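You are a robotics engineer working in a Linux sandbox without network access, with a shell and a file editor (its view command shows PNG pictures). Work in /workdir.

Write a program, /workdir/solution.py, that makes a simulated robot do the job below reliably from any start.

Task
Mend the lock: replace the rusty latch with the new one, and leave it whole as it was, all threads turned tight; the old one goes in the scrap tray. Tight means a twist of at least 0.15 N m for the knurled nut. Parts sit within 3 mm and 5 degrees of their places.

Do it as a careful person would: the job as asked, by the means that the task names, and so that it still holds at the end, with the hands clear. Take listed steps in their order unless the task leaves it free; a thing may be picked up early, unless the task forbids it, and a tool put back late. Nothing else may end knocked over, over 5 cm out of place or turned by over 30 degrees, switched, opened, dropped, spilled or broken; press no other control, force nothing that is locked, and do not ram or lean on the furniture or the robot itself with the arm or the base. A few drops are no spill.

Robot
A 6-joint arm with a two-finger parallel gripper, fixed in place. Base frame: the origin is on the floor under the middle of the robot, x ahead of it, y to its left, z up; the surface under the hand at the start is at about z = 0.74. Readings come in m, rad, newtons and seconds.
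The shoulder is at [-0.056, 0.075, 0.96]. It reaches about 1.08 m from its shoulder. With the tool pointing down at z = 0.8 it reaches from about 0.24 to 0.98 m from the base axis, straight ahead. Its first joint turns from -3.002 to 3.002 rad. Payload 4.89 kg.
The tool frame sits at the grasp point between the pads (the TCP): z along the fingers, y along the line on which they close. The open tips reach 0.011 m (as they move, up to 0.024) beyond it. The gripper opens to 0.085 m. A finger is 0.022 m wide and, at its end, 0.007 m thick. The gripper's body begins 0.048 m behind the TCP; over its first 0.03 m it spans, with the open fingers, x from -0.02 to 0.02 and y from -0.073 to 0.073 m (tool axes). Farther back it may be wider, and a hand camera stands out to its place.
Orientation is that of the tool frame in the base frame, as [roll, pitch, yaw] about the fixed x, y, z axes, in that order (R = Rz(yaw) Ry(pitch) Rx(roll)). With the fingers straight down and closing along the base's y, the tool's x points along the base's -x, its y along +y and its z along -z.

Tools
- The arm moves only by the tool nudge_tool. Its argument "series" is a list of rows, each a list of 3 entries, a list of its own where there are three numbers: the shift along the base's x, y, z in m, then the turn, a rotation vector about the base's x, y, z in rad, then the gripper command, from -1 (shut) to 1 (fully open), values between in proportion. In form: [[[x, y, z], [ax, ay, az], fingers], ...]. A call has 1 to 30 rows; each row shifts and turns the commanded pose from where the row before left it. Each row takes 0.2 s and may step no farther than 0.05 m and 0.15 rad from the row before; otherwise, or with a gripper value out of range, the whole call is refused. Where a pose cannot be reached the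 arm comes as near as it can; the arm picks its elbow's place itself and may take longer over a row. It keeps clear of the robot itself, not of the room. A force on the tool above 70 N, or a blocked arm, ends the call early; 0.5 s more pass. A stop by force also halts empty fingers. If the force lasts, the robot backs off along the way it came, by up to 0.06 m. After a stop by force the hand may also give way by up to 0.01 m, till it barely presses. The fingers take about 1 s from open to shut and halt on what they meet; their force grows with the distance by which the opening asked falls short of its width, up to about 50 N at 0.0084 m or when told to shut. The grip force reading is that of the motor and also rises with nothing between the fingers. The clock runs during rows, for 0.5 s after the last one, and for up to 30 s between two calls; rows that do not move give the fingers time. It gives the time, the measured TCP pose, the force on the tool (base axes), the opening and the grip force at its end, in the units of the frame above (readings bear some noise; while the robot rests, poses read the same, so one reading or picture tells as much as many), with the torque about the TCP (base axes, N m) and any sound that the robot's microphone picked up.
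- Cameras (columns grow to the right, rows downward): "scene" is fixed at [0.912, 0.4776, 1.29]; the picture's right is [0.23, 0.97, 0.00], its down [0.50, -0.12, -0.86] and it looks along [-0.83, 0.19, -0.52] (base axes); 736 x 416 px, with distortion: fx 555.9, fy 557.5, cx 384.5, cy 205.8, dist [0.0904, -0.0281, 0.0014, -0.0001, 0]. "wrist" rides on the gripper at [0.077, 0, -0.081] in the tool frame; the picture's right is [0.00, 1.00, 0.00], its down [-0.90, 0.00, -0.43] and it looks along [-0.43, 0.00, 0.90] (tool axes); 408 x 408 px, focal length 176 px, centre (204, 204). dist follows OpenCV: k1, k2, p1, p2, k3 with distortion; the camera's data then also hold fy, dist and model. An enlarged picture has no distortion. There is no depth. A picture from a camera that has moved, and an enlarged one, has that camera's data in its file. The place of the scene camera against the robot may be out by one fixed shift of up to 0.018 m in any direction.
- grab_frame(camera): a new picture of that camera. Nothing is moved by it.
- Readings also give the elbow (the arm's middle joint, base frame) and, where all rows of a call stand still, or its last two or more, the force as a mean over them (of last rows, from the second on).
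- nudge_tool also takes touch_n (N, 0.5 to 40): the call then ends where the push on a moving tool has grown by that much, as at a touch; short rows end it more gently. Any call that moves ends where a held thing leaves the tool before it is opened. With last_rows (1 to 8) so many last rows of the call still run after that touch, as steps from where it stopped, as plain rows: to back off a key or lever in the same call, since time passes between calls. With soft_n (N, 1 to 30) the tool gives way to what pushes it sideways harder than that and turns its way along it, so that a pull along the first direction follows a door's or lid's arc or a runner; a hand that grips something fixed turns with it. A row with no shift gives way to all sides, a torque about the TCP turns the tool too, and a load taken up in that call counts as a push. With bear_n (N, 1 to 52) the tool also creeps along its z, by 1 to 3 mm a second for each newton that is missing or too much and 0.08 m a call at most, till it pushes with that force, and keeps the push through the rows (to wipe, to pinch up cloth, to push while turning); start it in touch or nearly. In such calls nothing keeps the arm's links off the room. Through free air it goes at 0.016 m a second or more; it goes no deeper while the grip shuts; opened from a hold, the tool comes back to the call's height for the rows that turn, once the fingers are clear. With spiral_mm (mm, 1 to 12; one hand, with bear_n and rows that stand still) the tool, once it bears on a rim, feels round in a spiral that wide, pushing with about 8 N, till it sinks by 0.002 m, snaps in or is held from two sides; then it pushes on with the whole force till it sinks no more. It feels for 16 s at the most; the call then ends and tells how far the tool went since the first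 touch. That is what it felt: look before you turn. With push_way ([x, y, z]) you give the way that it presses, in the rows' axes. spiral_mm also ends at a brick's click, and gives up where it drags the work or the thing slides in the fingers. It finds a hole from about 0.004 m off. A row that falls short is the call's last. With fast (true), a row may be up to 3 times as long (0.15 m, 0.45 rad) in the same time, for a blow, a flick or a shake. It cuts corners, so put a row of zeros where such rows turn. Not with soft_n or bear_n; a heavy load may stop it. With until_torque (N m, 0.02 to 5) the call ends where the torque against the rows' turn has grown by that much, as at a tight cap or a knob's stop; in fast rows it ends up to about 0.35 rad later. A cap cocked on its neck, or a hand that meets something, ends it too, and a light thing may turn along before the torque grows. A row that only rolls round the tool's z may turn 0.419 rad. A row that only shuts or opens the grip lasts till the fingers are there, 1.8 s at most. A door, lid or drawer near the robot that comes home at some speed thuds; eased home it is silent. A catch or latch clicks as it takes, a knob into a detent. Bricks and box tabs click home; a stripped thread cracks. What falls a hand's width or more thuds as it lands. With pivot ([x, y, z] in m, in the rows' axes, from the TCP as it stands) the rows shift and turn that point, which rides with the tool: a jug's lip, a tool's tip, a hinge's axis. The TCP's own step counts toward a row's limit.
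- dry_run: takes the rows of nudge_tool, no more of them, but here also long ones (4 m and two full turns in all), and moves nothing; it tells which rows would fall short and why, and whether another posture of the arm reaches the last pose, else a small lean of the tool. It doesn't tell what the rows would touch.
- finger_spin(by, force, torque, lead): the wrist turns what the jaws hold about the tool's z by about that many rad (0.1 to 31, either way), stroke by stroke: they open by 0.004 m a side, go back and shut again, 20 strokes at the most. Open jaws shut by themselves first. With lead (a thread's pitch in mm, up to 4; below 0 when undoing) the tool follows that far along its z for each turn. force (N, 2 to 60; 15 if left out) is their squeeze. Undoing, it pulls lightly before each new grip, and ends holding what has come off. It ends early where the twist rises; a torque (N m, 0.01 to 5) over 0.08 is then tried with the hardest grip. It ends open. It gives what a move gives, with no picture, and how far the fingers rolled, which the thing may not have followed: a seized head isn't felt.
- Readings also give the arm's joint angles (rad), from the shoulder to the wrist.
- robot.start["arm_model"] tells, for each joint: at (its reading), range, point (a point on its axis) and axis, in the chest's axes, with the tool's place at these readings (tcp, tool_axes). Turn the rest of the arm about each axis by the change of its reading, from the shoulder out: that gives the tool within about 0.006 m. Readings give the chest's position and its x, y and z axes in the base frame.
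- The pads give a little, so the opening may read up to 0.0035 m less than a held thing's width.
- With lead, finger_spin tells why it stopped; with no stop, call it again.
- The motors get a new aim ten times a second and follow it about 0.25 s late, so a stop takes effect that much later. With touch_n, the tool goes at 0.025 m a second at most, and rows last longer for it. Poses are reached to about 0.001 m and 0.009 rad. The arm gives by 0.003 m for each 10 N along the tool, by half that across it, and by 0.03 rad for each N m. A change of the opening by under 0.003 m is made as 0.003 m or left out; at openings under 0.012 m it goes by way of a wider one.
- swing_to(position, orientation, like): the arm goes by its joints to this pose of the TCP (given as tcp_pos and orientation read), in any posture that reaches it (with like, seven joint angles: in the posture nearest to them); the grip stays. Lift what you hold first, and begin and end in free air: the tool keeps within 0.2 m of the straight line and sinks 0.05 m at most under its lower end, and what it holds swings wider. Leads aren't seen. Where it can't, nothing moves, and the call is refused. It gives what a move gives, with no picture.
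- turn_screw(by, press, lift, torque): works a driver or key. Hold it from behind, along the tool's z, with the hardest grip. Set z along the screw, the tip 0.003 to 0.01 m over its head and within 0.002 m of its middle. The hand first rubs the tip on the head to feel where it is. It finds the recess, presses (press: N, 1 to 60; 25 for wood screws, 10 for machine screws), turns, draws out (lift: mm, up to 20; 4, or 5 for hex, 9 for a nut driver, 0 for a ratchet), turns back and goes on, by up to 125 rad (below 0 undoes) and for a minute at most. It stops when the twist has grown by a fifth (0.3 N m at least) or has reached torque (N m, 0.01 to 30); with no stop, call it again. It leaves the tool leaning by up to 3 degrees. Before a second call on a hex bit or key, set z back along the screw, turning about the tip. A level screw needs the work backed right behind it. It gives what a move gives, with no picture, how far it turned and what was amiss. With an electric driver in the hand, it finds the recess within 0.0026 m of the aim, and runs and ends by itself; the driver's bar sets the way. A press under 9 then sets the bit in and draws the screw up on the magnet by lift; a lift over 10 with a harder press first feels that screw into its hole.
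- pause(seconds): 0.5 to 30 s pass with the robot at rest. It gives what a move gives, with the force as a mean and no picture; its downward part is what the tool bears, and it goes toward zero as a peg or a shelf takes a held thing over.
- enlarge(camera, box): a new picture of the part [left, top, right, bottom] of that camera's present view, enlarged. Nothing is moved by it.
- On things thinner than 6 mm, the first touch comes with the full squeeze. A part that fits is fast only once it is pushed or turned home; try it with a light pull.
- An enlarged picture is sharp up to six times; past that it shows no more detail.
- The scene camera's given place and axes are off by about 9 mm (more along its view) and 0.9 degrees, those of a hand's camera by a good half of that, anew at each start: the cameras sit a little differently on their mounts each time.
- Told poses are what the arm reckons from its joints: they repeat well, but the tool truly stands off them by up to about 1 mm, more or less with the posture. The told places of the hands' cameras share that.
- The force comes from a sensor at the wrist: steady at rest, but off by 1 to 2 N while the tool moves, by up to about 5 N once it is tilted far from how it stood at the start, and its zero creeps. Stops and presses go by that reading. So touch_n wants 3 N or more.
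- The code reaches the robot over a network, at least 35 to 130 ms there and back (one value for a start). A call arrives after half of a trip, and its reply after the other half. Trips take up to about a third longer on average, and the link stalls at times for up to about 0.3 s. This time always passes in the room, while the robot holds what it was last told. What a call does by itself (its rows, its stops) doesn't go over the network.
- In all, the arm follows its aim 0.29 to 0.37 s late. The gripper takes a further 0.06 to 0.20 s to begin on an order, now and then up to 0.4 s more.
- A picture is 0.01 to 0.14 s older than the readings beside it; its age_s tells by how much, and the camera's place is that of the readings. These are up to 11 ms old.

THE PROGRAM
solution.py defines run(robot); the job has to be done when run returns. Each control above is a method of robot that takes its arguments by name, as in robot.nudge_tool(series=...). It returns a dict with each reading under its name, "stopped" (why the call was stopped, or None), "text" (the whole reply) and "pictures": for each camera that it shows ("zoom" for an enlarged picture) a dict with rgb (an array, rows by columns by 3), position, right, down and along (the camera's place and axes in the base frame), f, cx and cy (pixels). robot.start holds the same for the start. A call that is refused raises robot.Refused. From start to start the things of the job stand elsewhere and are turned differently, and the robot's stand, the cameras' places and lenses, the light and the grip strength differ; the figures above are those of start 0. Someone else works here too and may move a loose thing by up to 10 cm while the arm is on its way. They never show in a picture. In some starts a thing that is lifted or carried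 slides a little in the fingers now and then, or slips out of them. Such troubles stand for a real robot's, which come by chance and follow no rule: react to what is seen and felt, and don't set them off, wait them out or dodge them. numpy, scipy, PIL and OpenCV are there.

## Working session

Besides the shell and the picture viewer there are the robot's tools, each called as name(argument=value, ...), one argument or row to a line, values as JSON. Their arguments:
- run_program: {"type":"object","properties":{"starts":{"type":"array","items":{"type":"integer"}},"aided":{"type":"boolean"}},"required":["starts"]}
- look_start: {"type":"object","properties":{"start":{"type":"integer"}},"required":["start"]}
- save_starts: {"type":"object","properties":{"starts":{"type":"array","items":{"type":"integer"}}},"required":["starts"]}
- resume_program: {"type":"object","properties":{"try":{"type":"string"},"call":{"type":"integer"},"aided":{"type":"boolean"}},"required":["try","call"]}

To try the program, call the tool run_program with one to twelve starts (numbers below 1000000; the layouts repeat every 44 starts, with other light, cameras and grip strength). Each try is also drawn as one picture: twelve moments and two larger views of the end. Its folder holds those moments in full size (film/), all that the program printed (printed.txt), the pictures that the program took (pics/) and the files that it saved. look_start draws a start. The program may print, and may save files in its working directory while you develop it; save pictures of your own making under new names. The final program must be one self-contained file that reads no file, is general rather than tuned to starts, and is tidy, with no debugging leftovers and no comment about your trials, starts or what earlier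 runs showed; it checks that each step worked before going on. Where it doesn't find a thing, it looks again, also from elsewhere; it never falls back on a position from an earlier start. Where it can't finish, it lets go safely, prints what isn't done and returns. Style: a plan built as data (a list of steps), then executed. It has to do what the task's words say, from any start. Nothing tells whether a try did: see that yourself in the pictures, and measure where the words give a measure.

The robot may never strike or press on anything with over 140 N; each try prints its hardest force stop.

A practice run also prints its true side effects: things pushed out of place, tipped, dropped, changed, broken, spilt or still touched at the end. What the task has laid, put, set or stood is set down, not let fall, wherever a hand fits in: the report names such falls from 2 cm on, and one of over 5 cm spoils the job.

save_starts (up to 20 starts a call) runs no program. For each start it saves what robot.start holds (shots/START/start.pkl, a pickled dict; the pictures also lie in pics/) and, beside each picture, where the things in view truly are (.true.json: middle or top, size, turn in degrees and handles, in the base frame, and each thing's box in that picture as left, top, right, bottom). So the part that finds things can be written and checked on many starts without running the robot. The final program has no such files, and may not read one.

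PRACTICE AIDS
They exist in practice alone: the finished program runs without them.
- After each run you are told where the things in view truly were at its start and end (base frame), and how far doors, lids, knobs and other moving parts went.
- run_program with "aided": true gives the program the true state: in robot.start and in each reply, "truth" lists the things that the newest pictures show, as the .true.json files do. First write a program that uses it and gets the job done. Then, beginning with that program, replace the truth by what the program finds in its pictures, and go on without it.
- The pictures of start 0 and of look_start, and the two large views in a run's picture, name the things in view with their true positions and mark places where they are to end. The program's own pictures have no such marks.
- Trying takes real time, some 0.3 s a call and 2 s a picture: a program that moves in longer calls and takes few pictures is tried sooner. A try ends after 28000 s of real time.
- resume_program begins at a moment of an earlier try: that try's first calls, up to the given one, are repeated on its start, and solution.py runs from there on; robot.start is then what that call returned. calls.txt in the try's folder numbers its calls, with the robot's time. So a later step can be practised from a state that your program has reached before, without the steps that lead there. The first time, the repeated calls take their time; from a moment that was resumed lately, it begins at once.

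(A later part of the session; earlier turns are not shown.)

View /tmp/a.png

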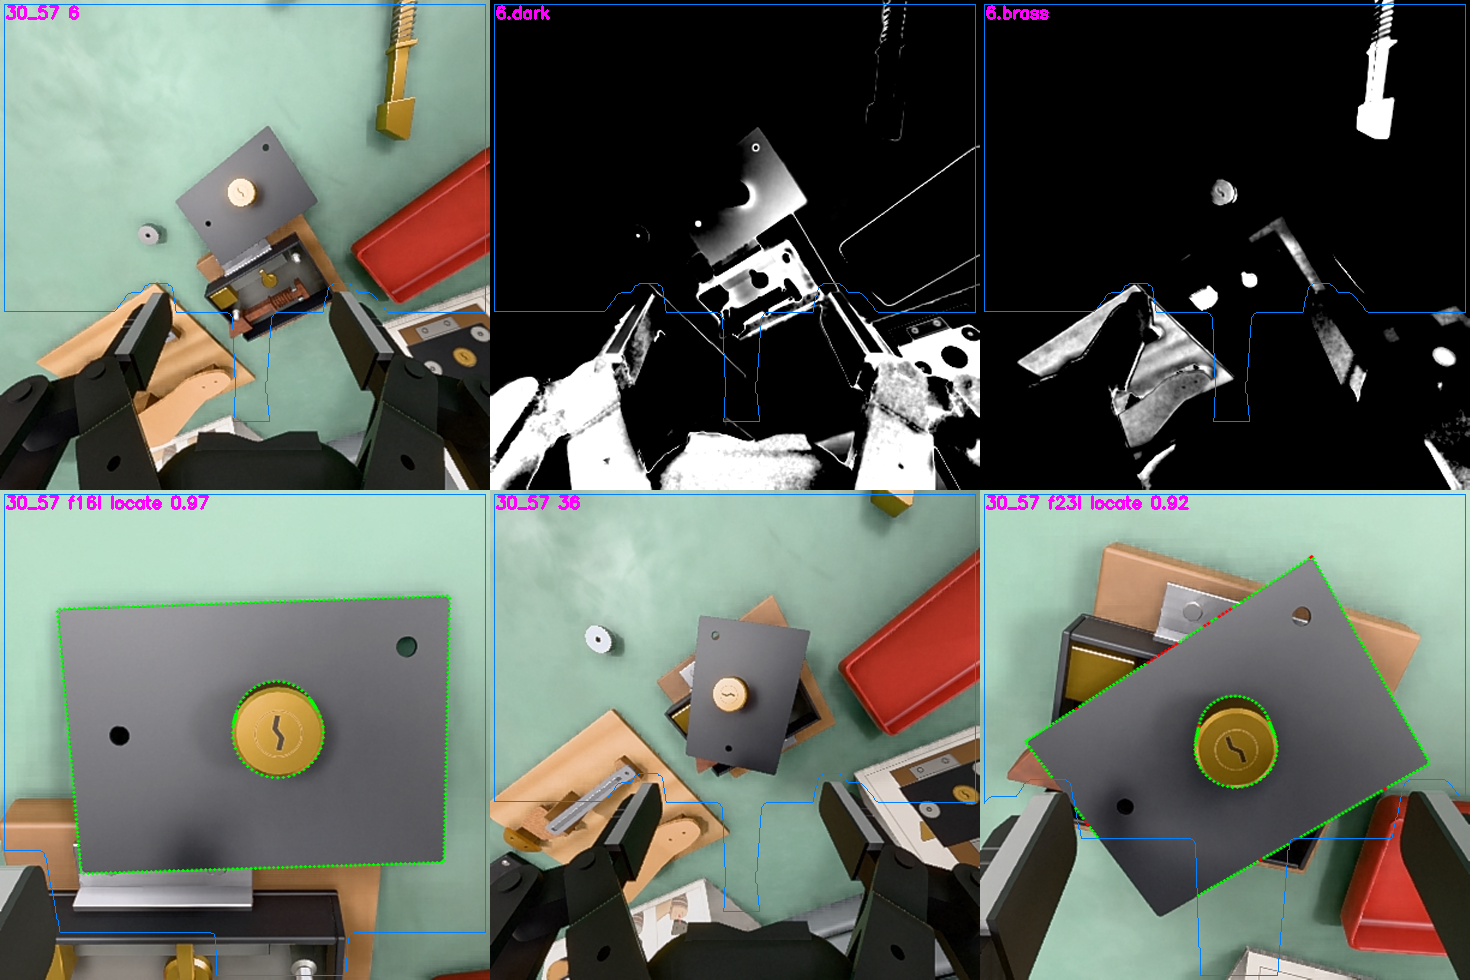

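```bash
cd /workdir; ls; wc -l src/*.py; cat mk.sh; cat drill_lib.py d1.py
```

```text
aided.py
body.py
cal0.py
clean.py
d1.py
dims.py
drill_fp.py
drill_lib.py
drops.py
dump.py
ev.py
ev2.py
ev3.py
ev4.py
ev5.py
ev6.py
ev7.py
geo.py
ins.py
lg.sh
lib.py
m1.py
mg.py
mk.sh
mont.py
ort.py
pics
reg.py
rp.py
runs
shots
solution.py
src
src_v1
src_v2
src_v3
start0
summ.py
summ2.py
t_scene.py
t_ways.py
v2.py
vis.py
  150 src/a_geo.py
  275 src/b_models.py
  164 src/c_arm.py
  516 src/d_job.py
   87 src/z_dev.py
 1192 total
#!/bin/bash
cd /workdir; cat src/a_geo.py src/b_models.py src/c_arm.py src/d_job.py > clean.py
if [ "$1" = clean ]; then cp clean.py solution.py; else (cat clean.py src/z_dev.py; echo "STOP_AT = '$1'"; [ -n "$2" ] && cat $2) > solution.py; fi
python3 -m pyflakes clean.py 2>/dev/null; python3 -c "import ast;ast.parse(open('solution.py').read())"

def _drop(job, part, point, yaw=None, tilt=(0, 0)):
    arm = job.arm
    if not attempt(job, 'drill: take ' + part.name, job.pick, part): return False
    try:
        H = pose(*point[:2], job.carrying_height(), yaw_of(arm.hand) if yaw is None else yaw - yaw_of(job.in_hand))
        H[:2, 3] -= (H @ job.in_hand)[:2, 3] - point[:2]
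        arm.travel(H[:3, 3], yaw_of(H))
        if any(tilt): arm.move(pose(z=.03) @ H @ turned(*tilt))
        arm.set_opening(part.width + 0.012)
    except Dropped: pass
    _L('DROP', part.name, np.round((point[:2] - job.lock.place[:2, 3]) * 1e3)); job.recover(Dropped('drill'))
    arm.look(); _L('  truth', [(t['name'], t['centre'], t['yaw'], t['tilt']) for t in _state['truth'] or [] if part.name.split()[0] in t['name']])
    return True
def scenario(robot):
    job = _restore(robot, '029_start57', 'lift the cover off'); L = job.lock.place[:3, 3]
    for off in ((-33, -94), (-8, -12), (-25, -55), (-75, -30)):
        if not _drop(job, job.cover, L + np.r_[off, 0] * MM): break
        if not attempt(job, 'lay aside', job.lay_aside, job.cover): break
```

```bash
cd /workdir; cat src/a_geo.py src/b_models.py
```

```text
"""Mends a lock: takes it apart, puts the new latch in place of the rusty one and closes it again.

Things are found by fitting simple solid models to the edges in the wrist camera's pictures.
The camera is calibrated on the closed lock first. Lengths are in metres, except in the models.
"""
from dataclasses import dataclass

import cv2
import numpy as np
from scipy.spatial.transform import Rotation

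MM = 1e-3
UP = np.array([0.0, 0.0, 1.0])


# ---------------------------------------------------------------- poses

def pose(x=0.0, y=0.0, z=0.0, yaw=0.0):
    """A level pose as a 4 x 4 matrix."""
    return twist([x, y, z, 0.0, 0.0, yaw])


def twist(six):
    """A shift and a rotation vector as a 4 x 4 matrix."""
    matrix = np.eye(4)
    matrix[:3, :3] = Rotation.from_rotvec(six[3:]).as_matrix()
    matrix[:3, 3] = six[:3]
    return matrix


def turned(x=0.0, y=0.0, z=0.0):
    """A rotation vector as a 4 x 4 matrix."""
    return twist([0.0, 0.0, 0.0, x, y, z])


def moved(matrix, points):
    return np.asarray(points) @ matrix[:3, :3].T + matrix[:3, 3]


def yaw_of(matrix):
    return np.arctan2(matrix[1, 0], matrix[0, 0])


def tilt_of(matrix):
    return np.arccos(np.clip(matrix[2, 2], -1, 1))


def lean_of(matrix):
    """The rotation vector that is left of a pose's attitude once its yaw is taken out."""
    return Rotation.from_matrix((pose(yaw=-yaw_of(matrix)) @ matrix)[:3, :3]).as_rotvec()


def turn_between(start, end):
    """The rotation vector that takes one direction to another."""
    return unit(np.cross(start, end)) * np.arccos(np.clip(start @ end, -1, 1))


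def heading(yaw):
    return np.array([np.cos(yaw), np.sin(yaw), 0.0])


def bearing(point):
    return np.arctan2(point[1], point[0])


def nearest_angle(angle, wanted, period=2 * np.pi):
    return wanted + (angle - wanted + period / 2) % period - period / 2


def unit(vectors):
    return vectors / (np.linalg.norm(vectors, axis=-1, keepdims=True) + 1e-12)


def hand_pose(reading):
    """The TCP with z up and x away from the wrist camera: level when the fingers point down."""
    matrix = np.eye(4)
    matrix[:3, :3] = Rotation.from_euler('xyz', reading['orientation']).as_matrix() * [-1, 1, -1]
    matrix[:3, 3] = reading['tcp_pos']
    return matrix


# ---------------------------------------------------------------- shapes

class Prism:
    """An upright convex prism (corners anticlockwise, in mm) and points along its edges.

    edges tells which of them are looked for in a picture: the 'outline', the 'rim' of the end
    face (and the outline, seen from the side), the rim of a 'hole', or None: it only hides others.
    """

    def __init__(self, corners, low, high, tint, edges='outline'):
        corners, low, high = np.array(corners) * MM, low * MM, high * MM
        self.tint, self.edges = tint, edges
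        foot = np.c_[corners, np.full(len(corners), low)]
        head = foot + (high - low) * UP
        sides = unit(np.cross(np.roll(foot, -1, 0) - foot, UP))
        self.corners = np.vstack([foot, head])
        self.normals = np.vstack([sides, UP, -UP])
        self.offsets = np.r_[np.sum(sides * foot, 1), high, -low]
        lines = []
        for i, side in enumerate(sides):
            j = (i + 1) % len(sides)
            lines += [(head[i], head[j], side, UP), (foot[i], foot[j], side, -UP), (foot[i], head[i], side, sides[i - 1])]
        rows = []
        for a, b, face, other in lines:
            count = max(1, round(np.linalg.norm(b - a) / (1.5 * MM)))
            rows += [(a + (b - a) * (k + 0.5) / count, unit(b - a), face, other) for k in range(count)]
        self.points, self.tangents, self.faces, self.others = np.array(rows).transpose(1, 0, 2)

    def spans(self, point):
        """Whether the point lies straight over, in or under the prism, or nearly."""
        return np.all(self.normals[:-2] @ point < self.offsets[:-2] + MM)

    def entry(self, eye, points):
        """The share of the way from eye to each point at which the prism is met (inf: missed)."""
        slope = (points - eye) @ self.normals.T
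        cut = (self.offsets - 0.05 * MM - self.normals @ eye) / np.where(slope == 0, 1e-12, slope)
        first = np.where(slope < 0, cut, 0).max(1)
        last = np.where(slope >= 0, cut, np.inf).min(1)
        return np.where(first < last, first, np.inf)

    def seen_edges(self, eye):
        """Edge points that face the eye, their tangents and the ways out of the prism."""
        sight = eye - self.points
        side, other = np.sum(sight * self.faces, 1) > 0, np.sum(sight * self.others, 1) > 0
        level, end_on = np.abs(self.others[:, 2]) > 0.5, abs(unit(sight.mean(0))[2]) > 0.68
        keep, hint = side != other, self.faces + self.others
        if self.edges == 'hole':
            keep, hint = level & other & end_on, -self.faces
        elif self.edges == 'rim' and end_on:
            keep, hint = level & other, np.where(keep[:, None], hint, self.faces)
        elif self.edges == 'rim':
            keep, hint = np.where(level, side, keep), np.where((side & other)[:, None], self.others, hint)
        out = unit(np.cross(self.tangents, sight))
        out *= np.sign(np.sum(out * hint, 1, keepdims=True))
        return self.points[keep], self.tangents[keep], out[keep]


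def corners_of(shape, place):
    return moved(place, np.vstack([prism.corners for prism in shape]))


def box(x0, x1, y0, y1, low, high, tint, edges='outline'):
    y0, y1 = sorted((y0, y1))
    return Prism([(x0, y0), (x1, y0), (x1, y1), (x0, y1)], low, high, tint, edges)


def disc(x, y, radius, low, high, tint, edges='outline'):
    angles = np.linspace(0, 2 * np.pi, int(4 * radius), endpoint=False)
    return Prism(np.c_[x + radius * np.cos(angles), y + radius * np.sin(angles)], low, high, tint, edges)


STUDS = [(-47.1, -28.1), (44.1, -3.1)]      # mm, from the middle of the cover
KNOB = (-6.0, -5.8)
PLATE = 3.0                                 # thickness of the cover
CASE_HEIGHT = 42.0                          # underside of the cover, over the bench
LATCH_SEAT = (21.0, 19.1, -21.0)


def nut_shape(x=0.0, y=0.0, z=0.0):
    """Knurled head, the collar under it, and the bore."""
    return [disc(x, y, 11.15, z + 3, z + 13, 'steel', 'rim'),
            disc(x, y, 6.8, z, z + 3, 'steel', 'rim'),
            disc(x, y, 2.6, z, z + 13, 'steel', 'hole')]


def cover_shape(low=0.0):
    return [box(-60, 60, -43, 43, low, PLATE, 'dark'), disc(*KNOB, 12.9, PLATE, 23.2, 'brass')]


def lock_shape():
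    return cover_shape(-22.5) + nut_shape(*STUDS[0], PLATE) + nut_shape(*STUDS[1], PLATE)


def latch_shape(tint):
    """Tail plate, shank, spring, collar and bevelled head, which points along x."""
    return [box(-55.8, -49.5, -10.6, 10.6, 1, 12.5, tint),
            box(-49.5, 24, -5, 5, 2, 10.8, tint),
            box(-42, -14.3, -7.5, 7.5, 0, 14, tint, None),
            box(-14.3, -11.4, -7.9, 7.9, 0.5, 14.5, tint),
            Prism([(24, -11), (43.1, -11), (55.1, 8.2), (55.1, 11), (24, 11)], 0, 17.3, tint)]


def tray_shape():
    corners = [(80, 44), (74, 50), (-74, 50), (-80, 44)]
    return [Prism(corners + [(-x, -y) for x, y in corners], 8, 22, 'red')]


def gripper_shape(opening):
    """Boxes round the pads, the fingers and the palm, in the frame of the hand."""
    half = opening / MM / 2 - 0.5
    tip = -np.interp(opening, [0.022, 0.04, 0.06, 0.085], [23.7, 22.3, 18.6, 10.8])
    shape = [box(-21, 21, -15, 15, 52, 70, 'dark', None)]
    for side in (-1, 1):
        shape += [box(-11, 11, side * half, side * (half + 9), tip, tip + 38, 'dark', None),
                  box(-9, 9, side * (half + 8), side * (half + 17), tip + 4, tip + 38, 'dark', None),
                  box(-21, 21, side * min(half, 9), side * 90, tip + 30, 70, 'dark', None)]
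    return shape


# ---------------------------------------------------------------- pictures

BENCH_COLOUR = np.array([0.85, 1.14, 1.01])


def ramp(values, low, high):
    return np.clip((values - low) / (high - low), 0, 1)


def sample(image, pixels):
    pixels = pixels.astype(np.float32)
    return cv2.remap(image, pixels[..., 0], pixels[..., 1], cv2.INTER_LINEAR, borderMode=cv2.BORDER_REPLICATE)


def colour_cast(rgb):
    """The camera's gain in each colour, judged by the green bench."""
    colours = rgb.reshape(-1, 3).astype(float) + 1
    red, green, blue = colours.T
    bench = colours[(green > 1.2 * red) & (green > 0.95 * blue) & (green > 70) & (green < 245)]
    if len(bench) < 500:
        return np.ones(3)
    return np.median(bench / bench.mean(1, keepdims=True), 0) / BENCH_COLOUR


class View:
    """A picture, the camera that took it, and how well each pixel matches the tints of the models."""

    def __init__(self, picture, cast, mount=np.zeros(6)):
        self.rgb = picture['rgb'].astype(np.float32)
        self.told = np.eye(4)
        self.told[:3] = np.array([picture[key] for key in ('right', 'down', 'along', 'position')]).T
        self.told[:3, :3] = Rotation.from_matrix(self.told[:3, :3]).as_matrix()
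        self.camera = self.told @ twist(mount)
        self.focal = np.array([picture['f'], picture.get('fy', picture['f'])])
        self.centre = np.array([picture['cx'], picture['cy']]) - 0.5
        self.distortion = picture.get('dist', [0, 0])[:2]
        self.hand = None
        self.clear = np.zeros(self.rgb.shape[:2], np.float32)
        self.clear[3:-3, 3:-3] = 1
        smooth = cv2.GaussianBlur(self.rgb, (0, 0), 0.7) / cast.astype(np.float32)
        total = smooth.sum(2)
        red, green, blue = smooth.transpose(2, 0, 1) / (total + 20)
        grey = 1 - ramp(np.maximum(np.abs(green - red), np.abs(red - blue) * 0.7), 0.04, 0.085)
        glare = np.interp(total, [350, 550, 700], [0.15, 0.065, 0.03]).astype(np.float32)    # bright brass is pale
        yellow = (np.minimum(red, green) - blue) / glare
        self.tints = {
            'dark': grey * (1 - ramp(total, 230, 370)),
            'steel': grey * ramp(total, 130, 280),
            'brass': ramp(yellow, 0.75, 1.25) * ramp(2 * green - red - blue, -0.01, 0.02),
            'rust': ramp(red - green, 0.08, 0.16) * ramp(green - blue - 0.12 * (red - green), -0.01, 0.02),
            'red': ramp(red - green, 0.15, 0.25),
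            'bench': ramp(green - red, 0.04, 0.08)}

    def pixels(self, points, camera=None):
        local = moved(np.linalg.inv(self.camera if camera is None else camera), points)
        flat = local[..., :2] / np.maximum(local[..., 2:], 1e-3)
        square = np.minimum(np.sum(flat ** 2, -1, keepdims=True), 1.5)
        k1, k2 = self.distortion
        return np.clip(flat * (1 + k1 * square + k2 * square ** 2) * self.focal + self.centre, -2e4, 2e4)

    def blot(self, shape, place):
        """Marks the pixels that a shape covers as showing nothing of use."""
        for prism in shape:
            hull = cv2.convexHull(self.pixels(moved(place, prism.corners)).astype(np.int32))
            cv2.fillConvexPoly(self.clear, hull, 0)
            cv2.polylines(self.clear, [hull], True, 0, 5)

    def from_above(self, tint, xs, ys, z):
        """A map of a tint on a level plane: 1 where it is, -1 where it is not, 0 where unseen."""
        pixels = self.pixels(np.stack(np.meshgrid(xs, ys, [z], indexing='ij'), -1)[:, :, 0])
        return (2 * sample(self.tints[tint], pixels) - 1) * sample(self.clear, pixels)


# ---------------------------------------------------------------- searching

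def landmarks(shape):
    """Points on a shape's top faces (positive weights) and just beside them (negative ones)."""
    marks = []
    for tint in {prism.tint for prism in shape}:
        on, beside = [], []
        for prism in shape:
            if prism.tint != tint or prism.edges not in ('outline', 'rim'):
                continue
            top = (prism.others[:, 2] > 0.5)
            points, out = prism.points[top], prism.faces[top]
            every = max(1, len(points) // 20)
            inner = np.vstack([(points - 2.5 * MM * out)[::every], ((points + points.mean(0)) / 2)[::2 * every]])
            outer = (points + 5 * MM * out)[::every]
            on += [p for p in inner if not any(q.spans(p) and q.offsets[-2] > p[2] for q in shape)]
            beside += [p for p in outer if not any(q.spans(p) and q.tint == tint for q in shape)]
        marks += [(p, tint, 1 / len(on)) for p in on] + [(p, tint, -1 / len(beside)) for p in beside]
    scale = sum(abs(weight) for _, _, weight in marks)
    return [(point, tint, weight / scale) for point, tint, weight in marks]


def search(view, shape, middle, radius, z, period, cell=2 * MM, count=3):
    """The level poses at height z that best match a shape's tints, as (score, pose), best first."""
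    marks = landmarks(shape)
    pad = int(max(np.hypot(*point[:2]) for point, _, _ in marks) / cell) + 2
    size = 2 * int(radius / cell) + 1
    steps = (np.arange(size + 2 * pad) - pad - size // 2) * cell
    maps = {key: view.from_above(key[0], middle[0] + steps, middle[1] + steps, z + key[1])
            for key in {(tint, round(point[2], 3)) for point, tint, _ in marks}}
    best, best_yaw = np.full((size, size), -1.0), np.zeros((size, size))
    for yaw in np.arange(0, max(period, 0.01), np.pi / 36):
        score, turn = np.zeros((size, size), np.float32), pose(yaw=yaw)
        for point, tint, weight in marks:
            i, j = pad + np.rint(moved(turn, point)[:2] / cell).astype(int)
            score += weight * maps[tint, round(point[2], 3)][i:i + size, j:j + size]
        best_yaw[score > best] = yaw
        best = np.maximum(best, score)
    found, apart = [], int(0.02 / cell)
    for _ in range(count):
        i, j = np.unravel_index(np.argmax(best), best.shape)
        found.append((best[i, j], pose(middle[0] + steps[pad + i], middle[1] + steps[pad + j], z, best_yaw[i, j])))
        best[max(0, i - apart):i + apart, max(0, j - apart):j + apart] = -1
    return found


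# ---------------------------------------------------------------- fitting

@dataclass
class Edges:
    """Points on a model's edges, paired with the edges found near them in a view."""
    view: View
    points: np.ndarray
    pixels: np.ndarray
    normals: np.ndarray     # scaled so that a step in pixels becomes one in mm
    merit: np.ndarray

    def gaps(self, place, camera):
        return np.sum((self.pixels - self.view.pixels(moved(place, self.points), camera)) * self.normals, 1)


@dataclass
class Fit:
    place: np.ndarray
    share: float            # the least share of the model's edges that a view bears out
    evidence: float         # edge points borne out, less those that are not
    mount: np.ndarray


def visible_edges(view, shape, place):
    """Rows of (point, tangent, way out, tint) for the model's edges that the view can show."""
    eye = moved(np.linalg.inv(place), view.camera[:3, 3])
    for prism in shape:
        if prism.edges is None:
            continue
        points, tangents, out = prism.seen_edges(eye)
        beside = points + 0.7 * MM * out
        keep = np.ones(len(points), bool)
        for other in shape:
            if other is not prism and other.edges != 'hole':
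                keep &= other.entry(eye, points) > 1
                if other.tint == prism.tint and prism.edges == 'outline':
                    keep &= np.isinf(other.entry(eye, beside))
        if keep.any():
            keep &= sample(view.clear, view.pixels(moved(place, points))[None])[0] > 0.99
        if keep.any():
            yield points[keep], tangents[keep], out[keep], prism.tint


def match_edges(view, shape, place, reach):
    """Looks up to reach mm across each edge for a sharp change, best one where the tint ends."""
    columns = [(np.zeros((0, 3)), np.zeros((0, 2)), np.zeros((0, 2)), np.zeros(0))]
    for points, tangents, out, tint in visible_edges(view, shape, place):
        at = view.pixels(moved(place, points))
        along = unit(view.pixels(moved(place, points + MM * tangents)) - at)
        across = view.pixels(moved(place, points + MM * out)) - at
        across -= along * np.sum(across * along, 1, keepdims=True)
        scale, across = np.linalg.norm(across, axis=1), unit(across)
        span = max(2.5, reach * np.median(scale))
        steps = np.arange(-np.ceil(span) - 4, np.ceil(span) + 4.1, 0.5)
        lines = at[:, None] + steps[:, None] * across[:, None]
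        colour = sum(sample(view.rgb, lines + k * along[:, None]) for k in (-1.5, 0, 1.5)) / 3
        tinted = sample(view.tints[tint], lines)
        slope = np.linalg.norm(colour[:, 10:-6] - colour[:, 6:-10], axis=2)
        fall = (tinted[:, :-16] + tinted[:, 4:-12] - tinted[:, 12:-4] - tinted[:, 16:]) / 2
        steps = steps[8:-8]
        peak = np.zeros(slope.shape, bool)
        peak[:, 1:-1] = (slope[:, 1:-1] >= slope[:, :-2]) & (slope[:, 1:-1] > slope[:, 2:])
        merit = peak * slope / (slope + 20) * np.clip(0.35 + fall, 0, 1) * sample(view.clear, lines[:, 8:-8])
        best = np.clip(np.argmax(merit * np.exp(-0.5 * (steps / span) ** 2), 1), 1, len(steps) - 2)
        rows = np.arange(len(at))
        before, top, after = (slope[rows, best + k] for k in (-1, 0, 1))
        shift = steps[best] + 0.25 * np.clip((before - after) / np.minimum(before - 2 * top + after, -1e-6), -1, 1)
        columns.append((points, at + shift[:, None] * across, across / scale[:, None], merit[rows, best]))
    return Edges(view, *(np.concatenate(column) for column in zip(*columns)))


def fit(views, shape, guess, spread, reach=5.0, pivot=None, mount=()):
    """Moves a shape from a guess till its edges lie on those in the views.

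    spread says how far it may plausibly shift and turn, in its own frame or that of a pivot.
    If the camera's mount is given, that is fitted too, and spread has six more entries for it.
    """
    pivot = guess if pivot is None else pivot
    hung = np.linalg.inv(pivot) @ guess
    state = np.r_[np.zeros(6), mount] / spread

    def place(state):
        return pivot @ twist((state * spread)[:6]) @ hung

    def camera(state, view):
        return view.told @ twist((state * spread)[6:]) if len(mount) else view.camera

    def gaps(state, matches):
        return [m.gaps(place(state), camera(state, m.view)) for m in matches]

    for reach in np.r_[reach, np.geomspace(reach, 0.8, 5)]:
        for view in views:
            view.camera = camera(state, view)
        matches = [match_edges(view, shape, place(state), reach) for view in views]
        merit = np.concatenate([m.merit for m in matches])
        start, now = state.copy(), np.concatenate(gaps(state, matches))
        slopes = np.array([np.concatenate(gaps(state + 0.01 * step, matches)) - now
                           for step in np.eye(len(state))]).T / 0.01
        for width in reach * np.array([0.6, 0.4, 0.3, 0.25, 0.25, 0.25]):
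            weights = 0.3 * merit / (width ** 2 + (now + slopes @ (state - start)) ** 2)
            weighted = slopes.T * weights
            state = np.linalg.solve(weighted @ slopes + np.eye(len(state)), weighted @ (slopes @ start - now))
    support = [(np.abs(gap) < np.maximum(0.6, 0.9 * np.linalg.norm(m.normals, axis=1))) * ramp(m.merit, 0.08, 0.25)
               for m, gap in zip(matches, gaps(state, matches))]
    return Fit(place(state), min(each.sum() / max(len(each), 25) for each in support),
               np.sum(2 * np.concatenate(support) - 1), (state * spread)[6:])
```

```bash
cd /workdir; cat src/c_arm.py; cat src/z_dev.py; cat rp.py
```

```text
# ---------------------------------------------------------------- the arm

CAMERA_IN_HAND = pose(-0.077, 0, 0.082, np.pi / 2) @ twist([0, 0, 0, np.radians(154.5), 0, 0])
FINGERTIPS = np.array([0, 0, -0.024])       # in the frame of the hand
WRIST_HEIGHT = 0.242                        # of the wrist's axes over the TCP
REACH = 0.9             # from the first joint's axis, with the fingers down
STILL = (np.zeros(3), np.zeros(3))


class Trouble(Exception):
    """A step went wrong; it may be tried again."""


class Dropped(Trouble):
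    """What the fingers held has left them."""


class Arm:
    """Moves the hand and takes pictures with its camera."""

    def __init__(self, robot):
        self.robot, self.reading = robot, robot.start
        self.fingers = 1.0
        self.cast = colour_cast(robot.start['pictures']['wrist']['rgb'])
        self.lens = View(robot.start['pictures']['wrist'], self.cast)
        self.mount = np.zeros(6)

    @property
    def hand(self):
        return hand_pose(self.reading)

    @property
    def height(self):
        return self.reading['tcp_pos'][2]

    @property
    def opening(self):
        return self.reading['gripper_width']

    def call(self, control, **arguments):
        """Uses a control that moves the arm, and gives the reason for its stop, if any."""
        self.reading = control(**arguments)
        stopped = self.reading['stopped'] or ''
        if 'left the tool' in stopped:
            raise Dropped('it left the fingers')
        return stopped

    def follow(self, steps, **options):
        """Runs (shift, turn) steps; tells whether they ended at a touch."""
        rows = [[list(map(float, shift)), list(map(float, turn)), self.fingers] for shift, turn in steps]
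        for first in range(0, len(rows), 30):
            stopped = self.call(self.robot.nudge_tool, series=rows[first:first + 30], **options)
            if 'as much as was asked' in stopped:
                return True
            if stopped:
                raise Trouble('the arm was stopped: ' + stopped)
        return False

    def set_opening(self, opening):
        self.fingers = float(np.clip(opening / 0.085 * 2 - 1, -1, 1))
        self.follow([STILL])

    def reaches(self, point):
        return np.linalg.norm(point[:2] - self.robot.start['arm_model']['point'][0][:2]) < REACH

    def move(self, goal):
        """Glides to a pose, on a way bowed towards the robot, without winding up the wrist."""
        hand, joints = self.hand, self.reading['joint angles']
        way = goal[:3, 3] - hand[:3, 3]
        facing = joints[0] + nearest_angle(bearing(goal[:3, 3]) - bearing(hand[:3, 3]), 0)
        first, last = nearest_angle(yaw_of(hand), joints[0] - joints[-1]), nearest_angle(yaw_of(goal), facing)
        tilt = lean_of(goal) - lean_of(hand)
        count = int(1.5 * max(np.linalg.norm(way) / 0.035, abs(last - first) / 0.12, np.linalg.norm(tilt) / 0.05)) + 1
        share = np.linspace(0, 1, count + 1)[:, None]
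        share = share ** 2 * (3 - 2 * share)
        bow = -0.15 * np.linalg.norm(way[:2]) * heading(bearing(goal[:3, 3]))
        shifts = np.diff(share * way + np.sin(np.pi * share) * bow, axis=0)
        attitudes = (Rotation.from_rotvec((first + share * (last - first)) * UP)
                     * Rotation.from_rotvec(lean_of(hand) + share * tilt))
        self.follow(list(zip(shifts, (attitudes[1:] * attitudes[:-1].inv()).as_rotvec())) + [STILL])

    def hover(self, goal):
        """Moves straight over a pose and takes on its attitude, at the present height."""
        self.move(pose(z=self.height - goal[2, 3]) @ goal)

    def travel(self, point, yaw):
        """Goes to a point, fingers down, by the higher of the two ends' levels."""
        goal = pose(*point, yaw)
        self.rise(point[2])
        self.hover(goal)
        if self.height > point[2] + 3 * MM:
            self.move(goal)

    def rise(self, z):
        """Goes straight up to height z, if it is lower; it starts slowly."""
        way = z - self.height
        if way > 3 * MM:
            count = int(np.sqrt(way / (1.5 * MM)) + way / 0.03) + 1
            self.follow([(way * step * UP, STILL[1]) for step in np.diff(np.linspace(0, 1, count + 1) ** 2)])

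    def draw_out(self, way):
        """Pulls straight up, gently; tells whether nothing held against it."""
        return not self.follow([(3 * MM * UP, STILL[1])] * int(way / (3 * MM)), touch_n=20)

    def lower(self, z, beyond=0.0):
        """Feels its way straight down to height z, or beyond it; gives how far over z it ended."""
        for _ in range(3):
            before = self.height
            way = before - z + beyond
            slow = min(way, beyond + 6 * MM)
            steps = []
            for length, stride in ((way - slow, 4 * MM), (slow, 1.2 * MM)):
                count = int(np.ceil(length / stride))
                steps += [(-length / count * UP, STILL[1]) for _ in range(count)]
            touched = self.follow(steps, touch_n=4)
            if not touched or self.height < z + 2.5 * MM or before - self.height < 1.5 * MM:
                break
        return self.height - z

    def align(self, goal, tolerance):
        """Brings the fingertips over those of a pose, going by the camera's place, the finest reading.

        The big joints move in steps of a millimetre or so, so the last bit is done by the wrist.
        """
        for slack in tolerance * 1.17 ** np.arange(9):
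            hand = self.look().hand
            error = (moved(goal, FINGERTIPS) - moved(hand, FINGERTIPS)) * [1, 1, 0]
            turn = nearest_angle(yaw_of(goal) - yaw_of(hand), 0)
            if np.linalg.norm(error) < slack and abs(turn) < 10 * slack:
                return
            if np.linalg.norm(error) > 0.02 or abs(turn) > 0.1:
                break
            lean = np.cross(error, UP) / WRIST_HEIGHT if np.linalg.norm(error) < 1.2 * MM else 0
            self.follow([(error, lean + turn * UP), STILL])
        raise Trouble('the hand is not where it was sent')

    def tighten(self, torque):
        """Grips hard and turns clockwise, bit by bit, up to a torque; gives the most that it felt."""
        self.call(self.robot.pause, seconds=0.5)
        zero, felt = self.reading['wrist_torque'][2], [0.0]
        self.set_opening(0)
        while max(felt) < torque and len(felt) < 16:
            self.follow([(STILL[0], -0.06 * UP), STILL, STILL])
            felt.append(self.reading['wrist_torque'][2] - zero)
        return max(felt)

    def look(self, shape=None, place=None):
        """A view from the wrist camera, enlarged round a shape if one is given."""
        if shape is None:
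            picture = self.robot.grab_frame(camera='wrist')['pictures']['wrist']
        else:
            camera = self.hand @ CAMERA_IN_HAND @ twist(self.mount)
            corners = self.lens.pixels(corners_of(shape, place), camera)
            limit = self.lens.clear.shape[0]
            margin = 0.016 * self.lens.focal[0] / np.linalg.norm(place[:3, 3] - camera[:3, 3])
            size = int(np.clip(np.ptp(corners, axis=0).max() + 2 * margin, limit / 6, limit))
            left, top = (int(v) for v in np.clip((corners.min(0) + corners.max(0) - size) / 2, 0, limit - size))
            picture = self.robot.enlarge(camera='wrist', box=[left, top, left + size, top + size])['pictures']['zoom']
        view = View(picture, self.cast, self.mount)
        view.hand = view.told @ np.linalg.inv(CAMERA_IN_HAND)
        view.blot(gripper_shape(self.opening), view.hand)
        return view


# ================================================================ development harness
import pickle as _pickle, time as _time, sys as _sys, copy as _copy
_log = open('log.txt', 'w'); _rec = []; _state = {}; _saved = {}
def _L(*a): print(f"{_state.get('t', 0):6.1f}", *a, file=_log, flush=True)
def _P(T): return f"({T[0,3]*1e3:.1f} {T[1,3]*1e3:.1f} {T[2,3]*1e3:.1f} | " + ' '.join(f'{a:.1f}' for a in Rotation.from_matrix(T[:3, :3]).as_euler('xyz', degrees=True)) + ')'
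class _Robot:
    def __init__(s, robot): s._r = robot; s.start = dict(robot.start); s.Refused = robot.Refused; s.n = 0
    def __getattr__(s, name):
        def f(**kw):
            r = getattr(s._r, name)(**kw); s.n += 1; _state['t'] = r.get('time', _state.get('t', 0))
            if r.get('pictures') and name in ('grab_frame', 'enlarge'):
                _state['pic'] = len(_rec); _rec.append(dict(call=s.n, pic=next(iter(r['pictures'].values())), truth=r.get('truth'), w=_state.get('w', .085)))
                _state['truth'] = r.get('truth')
            else:
                _state['w'] = r['gripper_width']
                if r['stopped'] or name != 'nudge_tool' or 'touch_n' in kw:
                    _L('   ', s.n, name, np.round(np.array(r['tcp_pos']) * 1e3, 1), 'w', r['gripper_width'], 'F', r['ft_force'], (r['stopped'] or '')[:70], [l for l in r['text'].split('\n') if l.startswith(('fingers rolled', 'sound', 'heard'))] or '')
            return r
        return f
_fit, _search, _attempt, _run, _Vinit, _look, _best = fit, search, attempt, run, View.__init__, Arm.look, Part.best_fit
def _vinit(s, picture, cast, mount=np.zeros(6)):
    _Vinit(s, picture, cast, mount); s.id = _state.get('pic')
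    if s.id is not None: _rec[s.id].update(cast=cast, mount=mount)
View.__init__ = _vinit
_fits = []
def _note(views, who, name, guess, out, extra=''):
    for v in views: _rec[v.id]['clear'] = np.packbits(v.clear > .5)
    _fits.append(dict(ids=[v.id for v in views], who=who, name=name, guess=guess, out=(out.place, out.share, out.mount)))
    tr = [t for t in (_state.get('truth') or []) if name.split()[-1] in t['name'] and name.split()[0] in t['name'] and 'centre' in t]
    tr = min(tr, key=lambda t: np.linalg.norm(t['centre'] - out.place[:3, 3])) if tr else None
    _L(f'  fit#{len(_fits)-1}', who, name, [v.id for v in views][-2:], f'{out.share:.2f}', _P(out.place), extra, f"T{tr['centre']} {tr['yaw']} {tr['tilt']}" if tr else '')
def fit(views, shape, guess, spread, *a, **k):
    out = _fit(views, shape, guess, spread, *a, **k); who = _sys._getframe(1)
    if who.f_code.co_name == 'fit_held': _note(views, 'inspect', who.f_locals['self'].name, guess, out, 'hand ' + _P(np.linalg.inv(views[-1].hand) @ out.place))
    elif who.f_code.co_name == 'calibrate': _note(views, 'calibrate', 'lock', guess, out, f'mount {np.round(out.mount*1e3, 1)}')
    return out
def _bf(s, views, guess, reach):
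    out = _best(s, views, guess, reach); _note(views, _sys._getframe(1).f_code.co_name, s.name, guess, out); return out
Part.best_fit = _bf
def search(view, shape, *a):
    _rec[view.id]['clear'] = np.packbits(view.clear > .5)
    out = _search(view, shape, *a); _L('  search', view.id, ' '.join(f'{s:.2f}@{T[0,3]:.3f},{T[1,3]:.3f}' for s, T in out)); return out
_align = Arm.align
def _al(s, goal, tol):
    E = []
    def lk(*a):
        v = _look(s, *a); _rec[v.id]['pic'] = None; E.append(np.round(np.r_[(moved(goal, FINGERTIPS) - moved(v.hand, FINGERTIPS))[:2], nearest_angle(yaw_of(goal) - yaw_of(v.hand), 0)] * 1e3, 1).tolist()); return v
    s.look = lk
    try: _align(s, goal, tol)
    finally: del s.look; _L('  align', len(E), E[0], E[-1])
Arm.align = _al
_tighten = Arm.tighten
def _ti(s, t):
    E = []; f0 = s.follow
    def fl(*a, **k):
        r = f0(*a, **k); E.append(s.reading['wrist_torque'][2]); return r
    s.follow = fl
    try: out = _tighten(s, t)
    finally: del s.follow
    _L('  tighten', f'{out:.2f}', E, 'grip', s.reading['grip_force'], 'F', s.reading['ft_force']); return out
Arm.tighten = _ti
class _Stop(Exception): pass
def _parts(j): return [j.lock, j.tray, j.cover, j.rusty, j.new, *j.nuts]
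def _save(job, what):
    _saved[what] = dict(call=job.robot.n, places=[(p.place, p.seat) for p in _parts(job)], spots=job.spots, free=job.free, mount=job.arm.mount, fingers=job.arm.fingers, reading={k: v for k, v in job.arm.reading.items() if k != 'pictures'})
    _saved['start'] = job.robot.start
def _restore(robot, folder, what):
    d = _pickle.load(open(f'/workdir/runs/{folder}/data.pkl', 'rb'))['saved']; s = d[what]
    r = _Robot(robot); r.start = d['start']; job = Job(r); job.arm.reading = s['reading']
    for p, (place, seat) in zip(_parts(job), s['places']): p.place, p.seat = place, seat
    job.spots, job.free, job.arm.mount, job.arm.fingers = s['spots'], s['free'], s['mount'], s['fingers']
    return job
def attempt(job, what, *a):
    _L('STEP', what, f'call {job.robot.n} cpu {_time.process_time():.0f}'); _state['job'] = job; _save(job, what)
    if what == STOP_AT: raise _Stop()
    return _attempt(job, what, *a)
_recover = Job.recover
def _rc(s, t): _L('TROUBLE', t); _recover(s, t)
Job.recover = _rc
def scenario(robot): _run(_Robot(robot))
def run(robot):
    try: scenario(robot)
    except _Stop: pass
    finally:
        _pickle.dump(dict(rec=_rec, fits=_fits, saved=_saved), open('data.pkl', 'wb'))
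import pickle,sys,glob
from clean import *
np.set_printoptions(precision=2,suppress=True,linewidth=170)
SH={'lock':lock_shape,'cover':cover_shape,'nut':nut_shape,'scrap tray':tray_shape,'rusty latch':lambda:latch_shape('rust'),'new latch':lambda:latch_shape('brass')}
def load(run):
    if "_" in str(run): return pickle.load(open("runs/%03d_start%s/data.pkl"%(int(run.split("_")[0]),run.split("_")[1]),"rb"))
    return pickle.load(open(glob.glob(f'runs/{int(run):03d}_*')[0]+'/data.pkl','rb'))
def view(d,i,mount=None,oldmask=True):
    r=d['rec'][i]; v=View(r['pic'],r['cast'],r['mount'] if mount is None else mount); v.hand=v.told@np.linalg.inv(CAMERA_IN_HAND)
    if oldmask and 'clear' in r: v.clear=np.unpackbits(r['clear'])[:v.clear.size].reshape(v.clear.shape).astype(np.float32)
    else: v.blot(gripper_shape(r['w']),v.hand)
    return v
def draw(v,shape=None,P=None,scale=1.2,txt=''):
    im=cv2.resize((255*(v.rgb[:,:,::-1]/255)**.85).astype(np.uint8),None,fx=scale,fy=scale,interpolation=cv2.INTER_CUBIC)
    cs,_=cv2.findContours((cv2.resize(v.clear,None,fx=scale,fy=scale)>.5).astype(np.uint8),cv2.RETR_LIST,cv2.CHAIN_APPROX_SIMPLE); cv2.drawContours(im,cs,-1,(255,128,0),1)
    if shape:
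        m=match_edges(v,shape,P,.8); g=m.gaps(P,v.camera)
        for p,w,e in zip(v.pixels(moved(P,m.points)),m.merit,g):
            cv2.circle(im,tuple((((p+.5)*scale-.5)*16).astype(int)),16,(0,255,0) if w>.17 and abs(e)<.6 else (0,0,255),-1,cv2.LINE_AA,4)
    cv2.putText(im,txt,(5,18),0,.55,(255,0,255),2)
    return im
def grid(ims,fn='/tmp/a.png',cols=3):
    cols=min(cols,len(ims))
    while len(ims)%cols: ims.append(ims[0]*0)
    cv2.imwrite(fn,np.vstack([np.hstack(ims[i:i+cols]) for i in range(0,len(ims),cols)]))
if __name__=='__main__':
    ims=[]
    for a in sys.argv[1:]:
        run,items=a.split(':'); d=load(run)
        for it in items.split(','):
            if it[0]=='f':
                f=d['fits'][int(it[1:].rstrip('l'))]
                for i in f['ids'][-1 if it[-1]=='l' else -2:]: ims.append(draw(view(d,i),SH[f['name']](),f['out'][0],txt=f"{run} {it} {f['who']} {f['out'][1]:.2f}"))
            elif '.' in it:
                i,t=it.split('.'); v=view(d,int(i)); v.rgb=np.repeat(v.tints[t][:,:,None],3,2)*255; ims.append(draw(v,txt=it))
            else: ims.append(draw(view(d,int(it)),txt=f'{run} {it}'))
    grid(ims)
```

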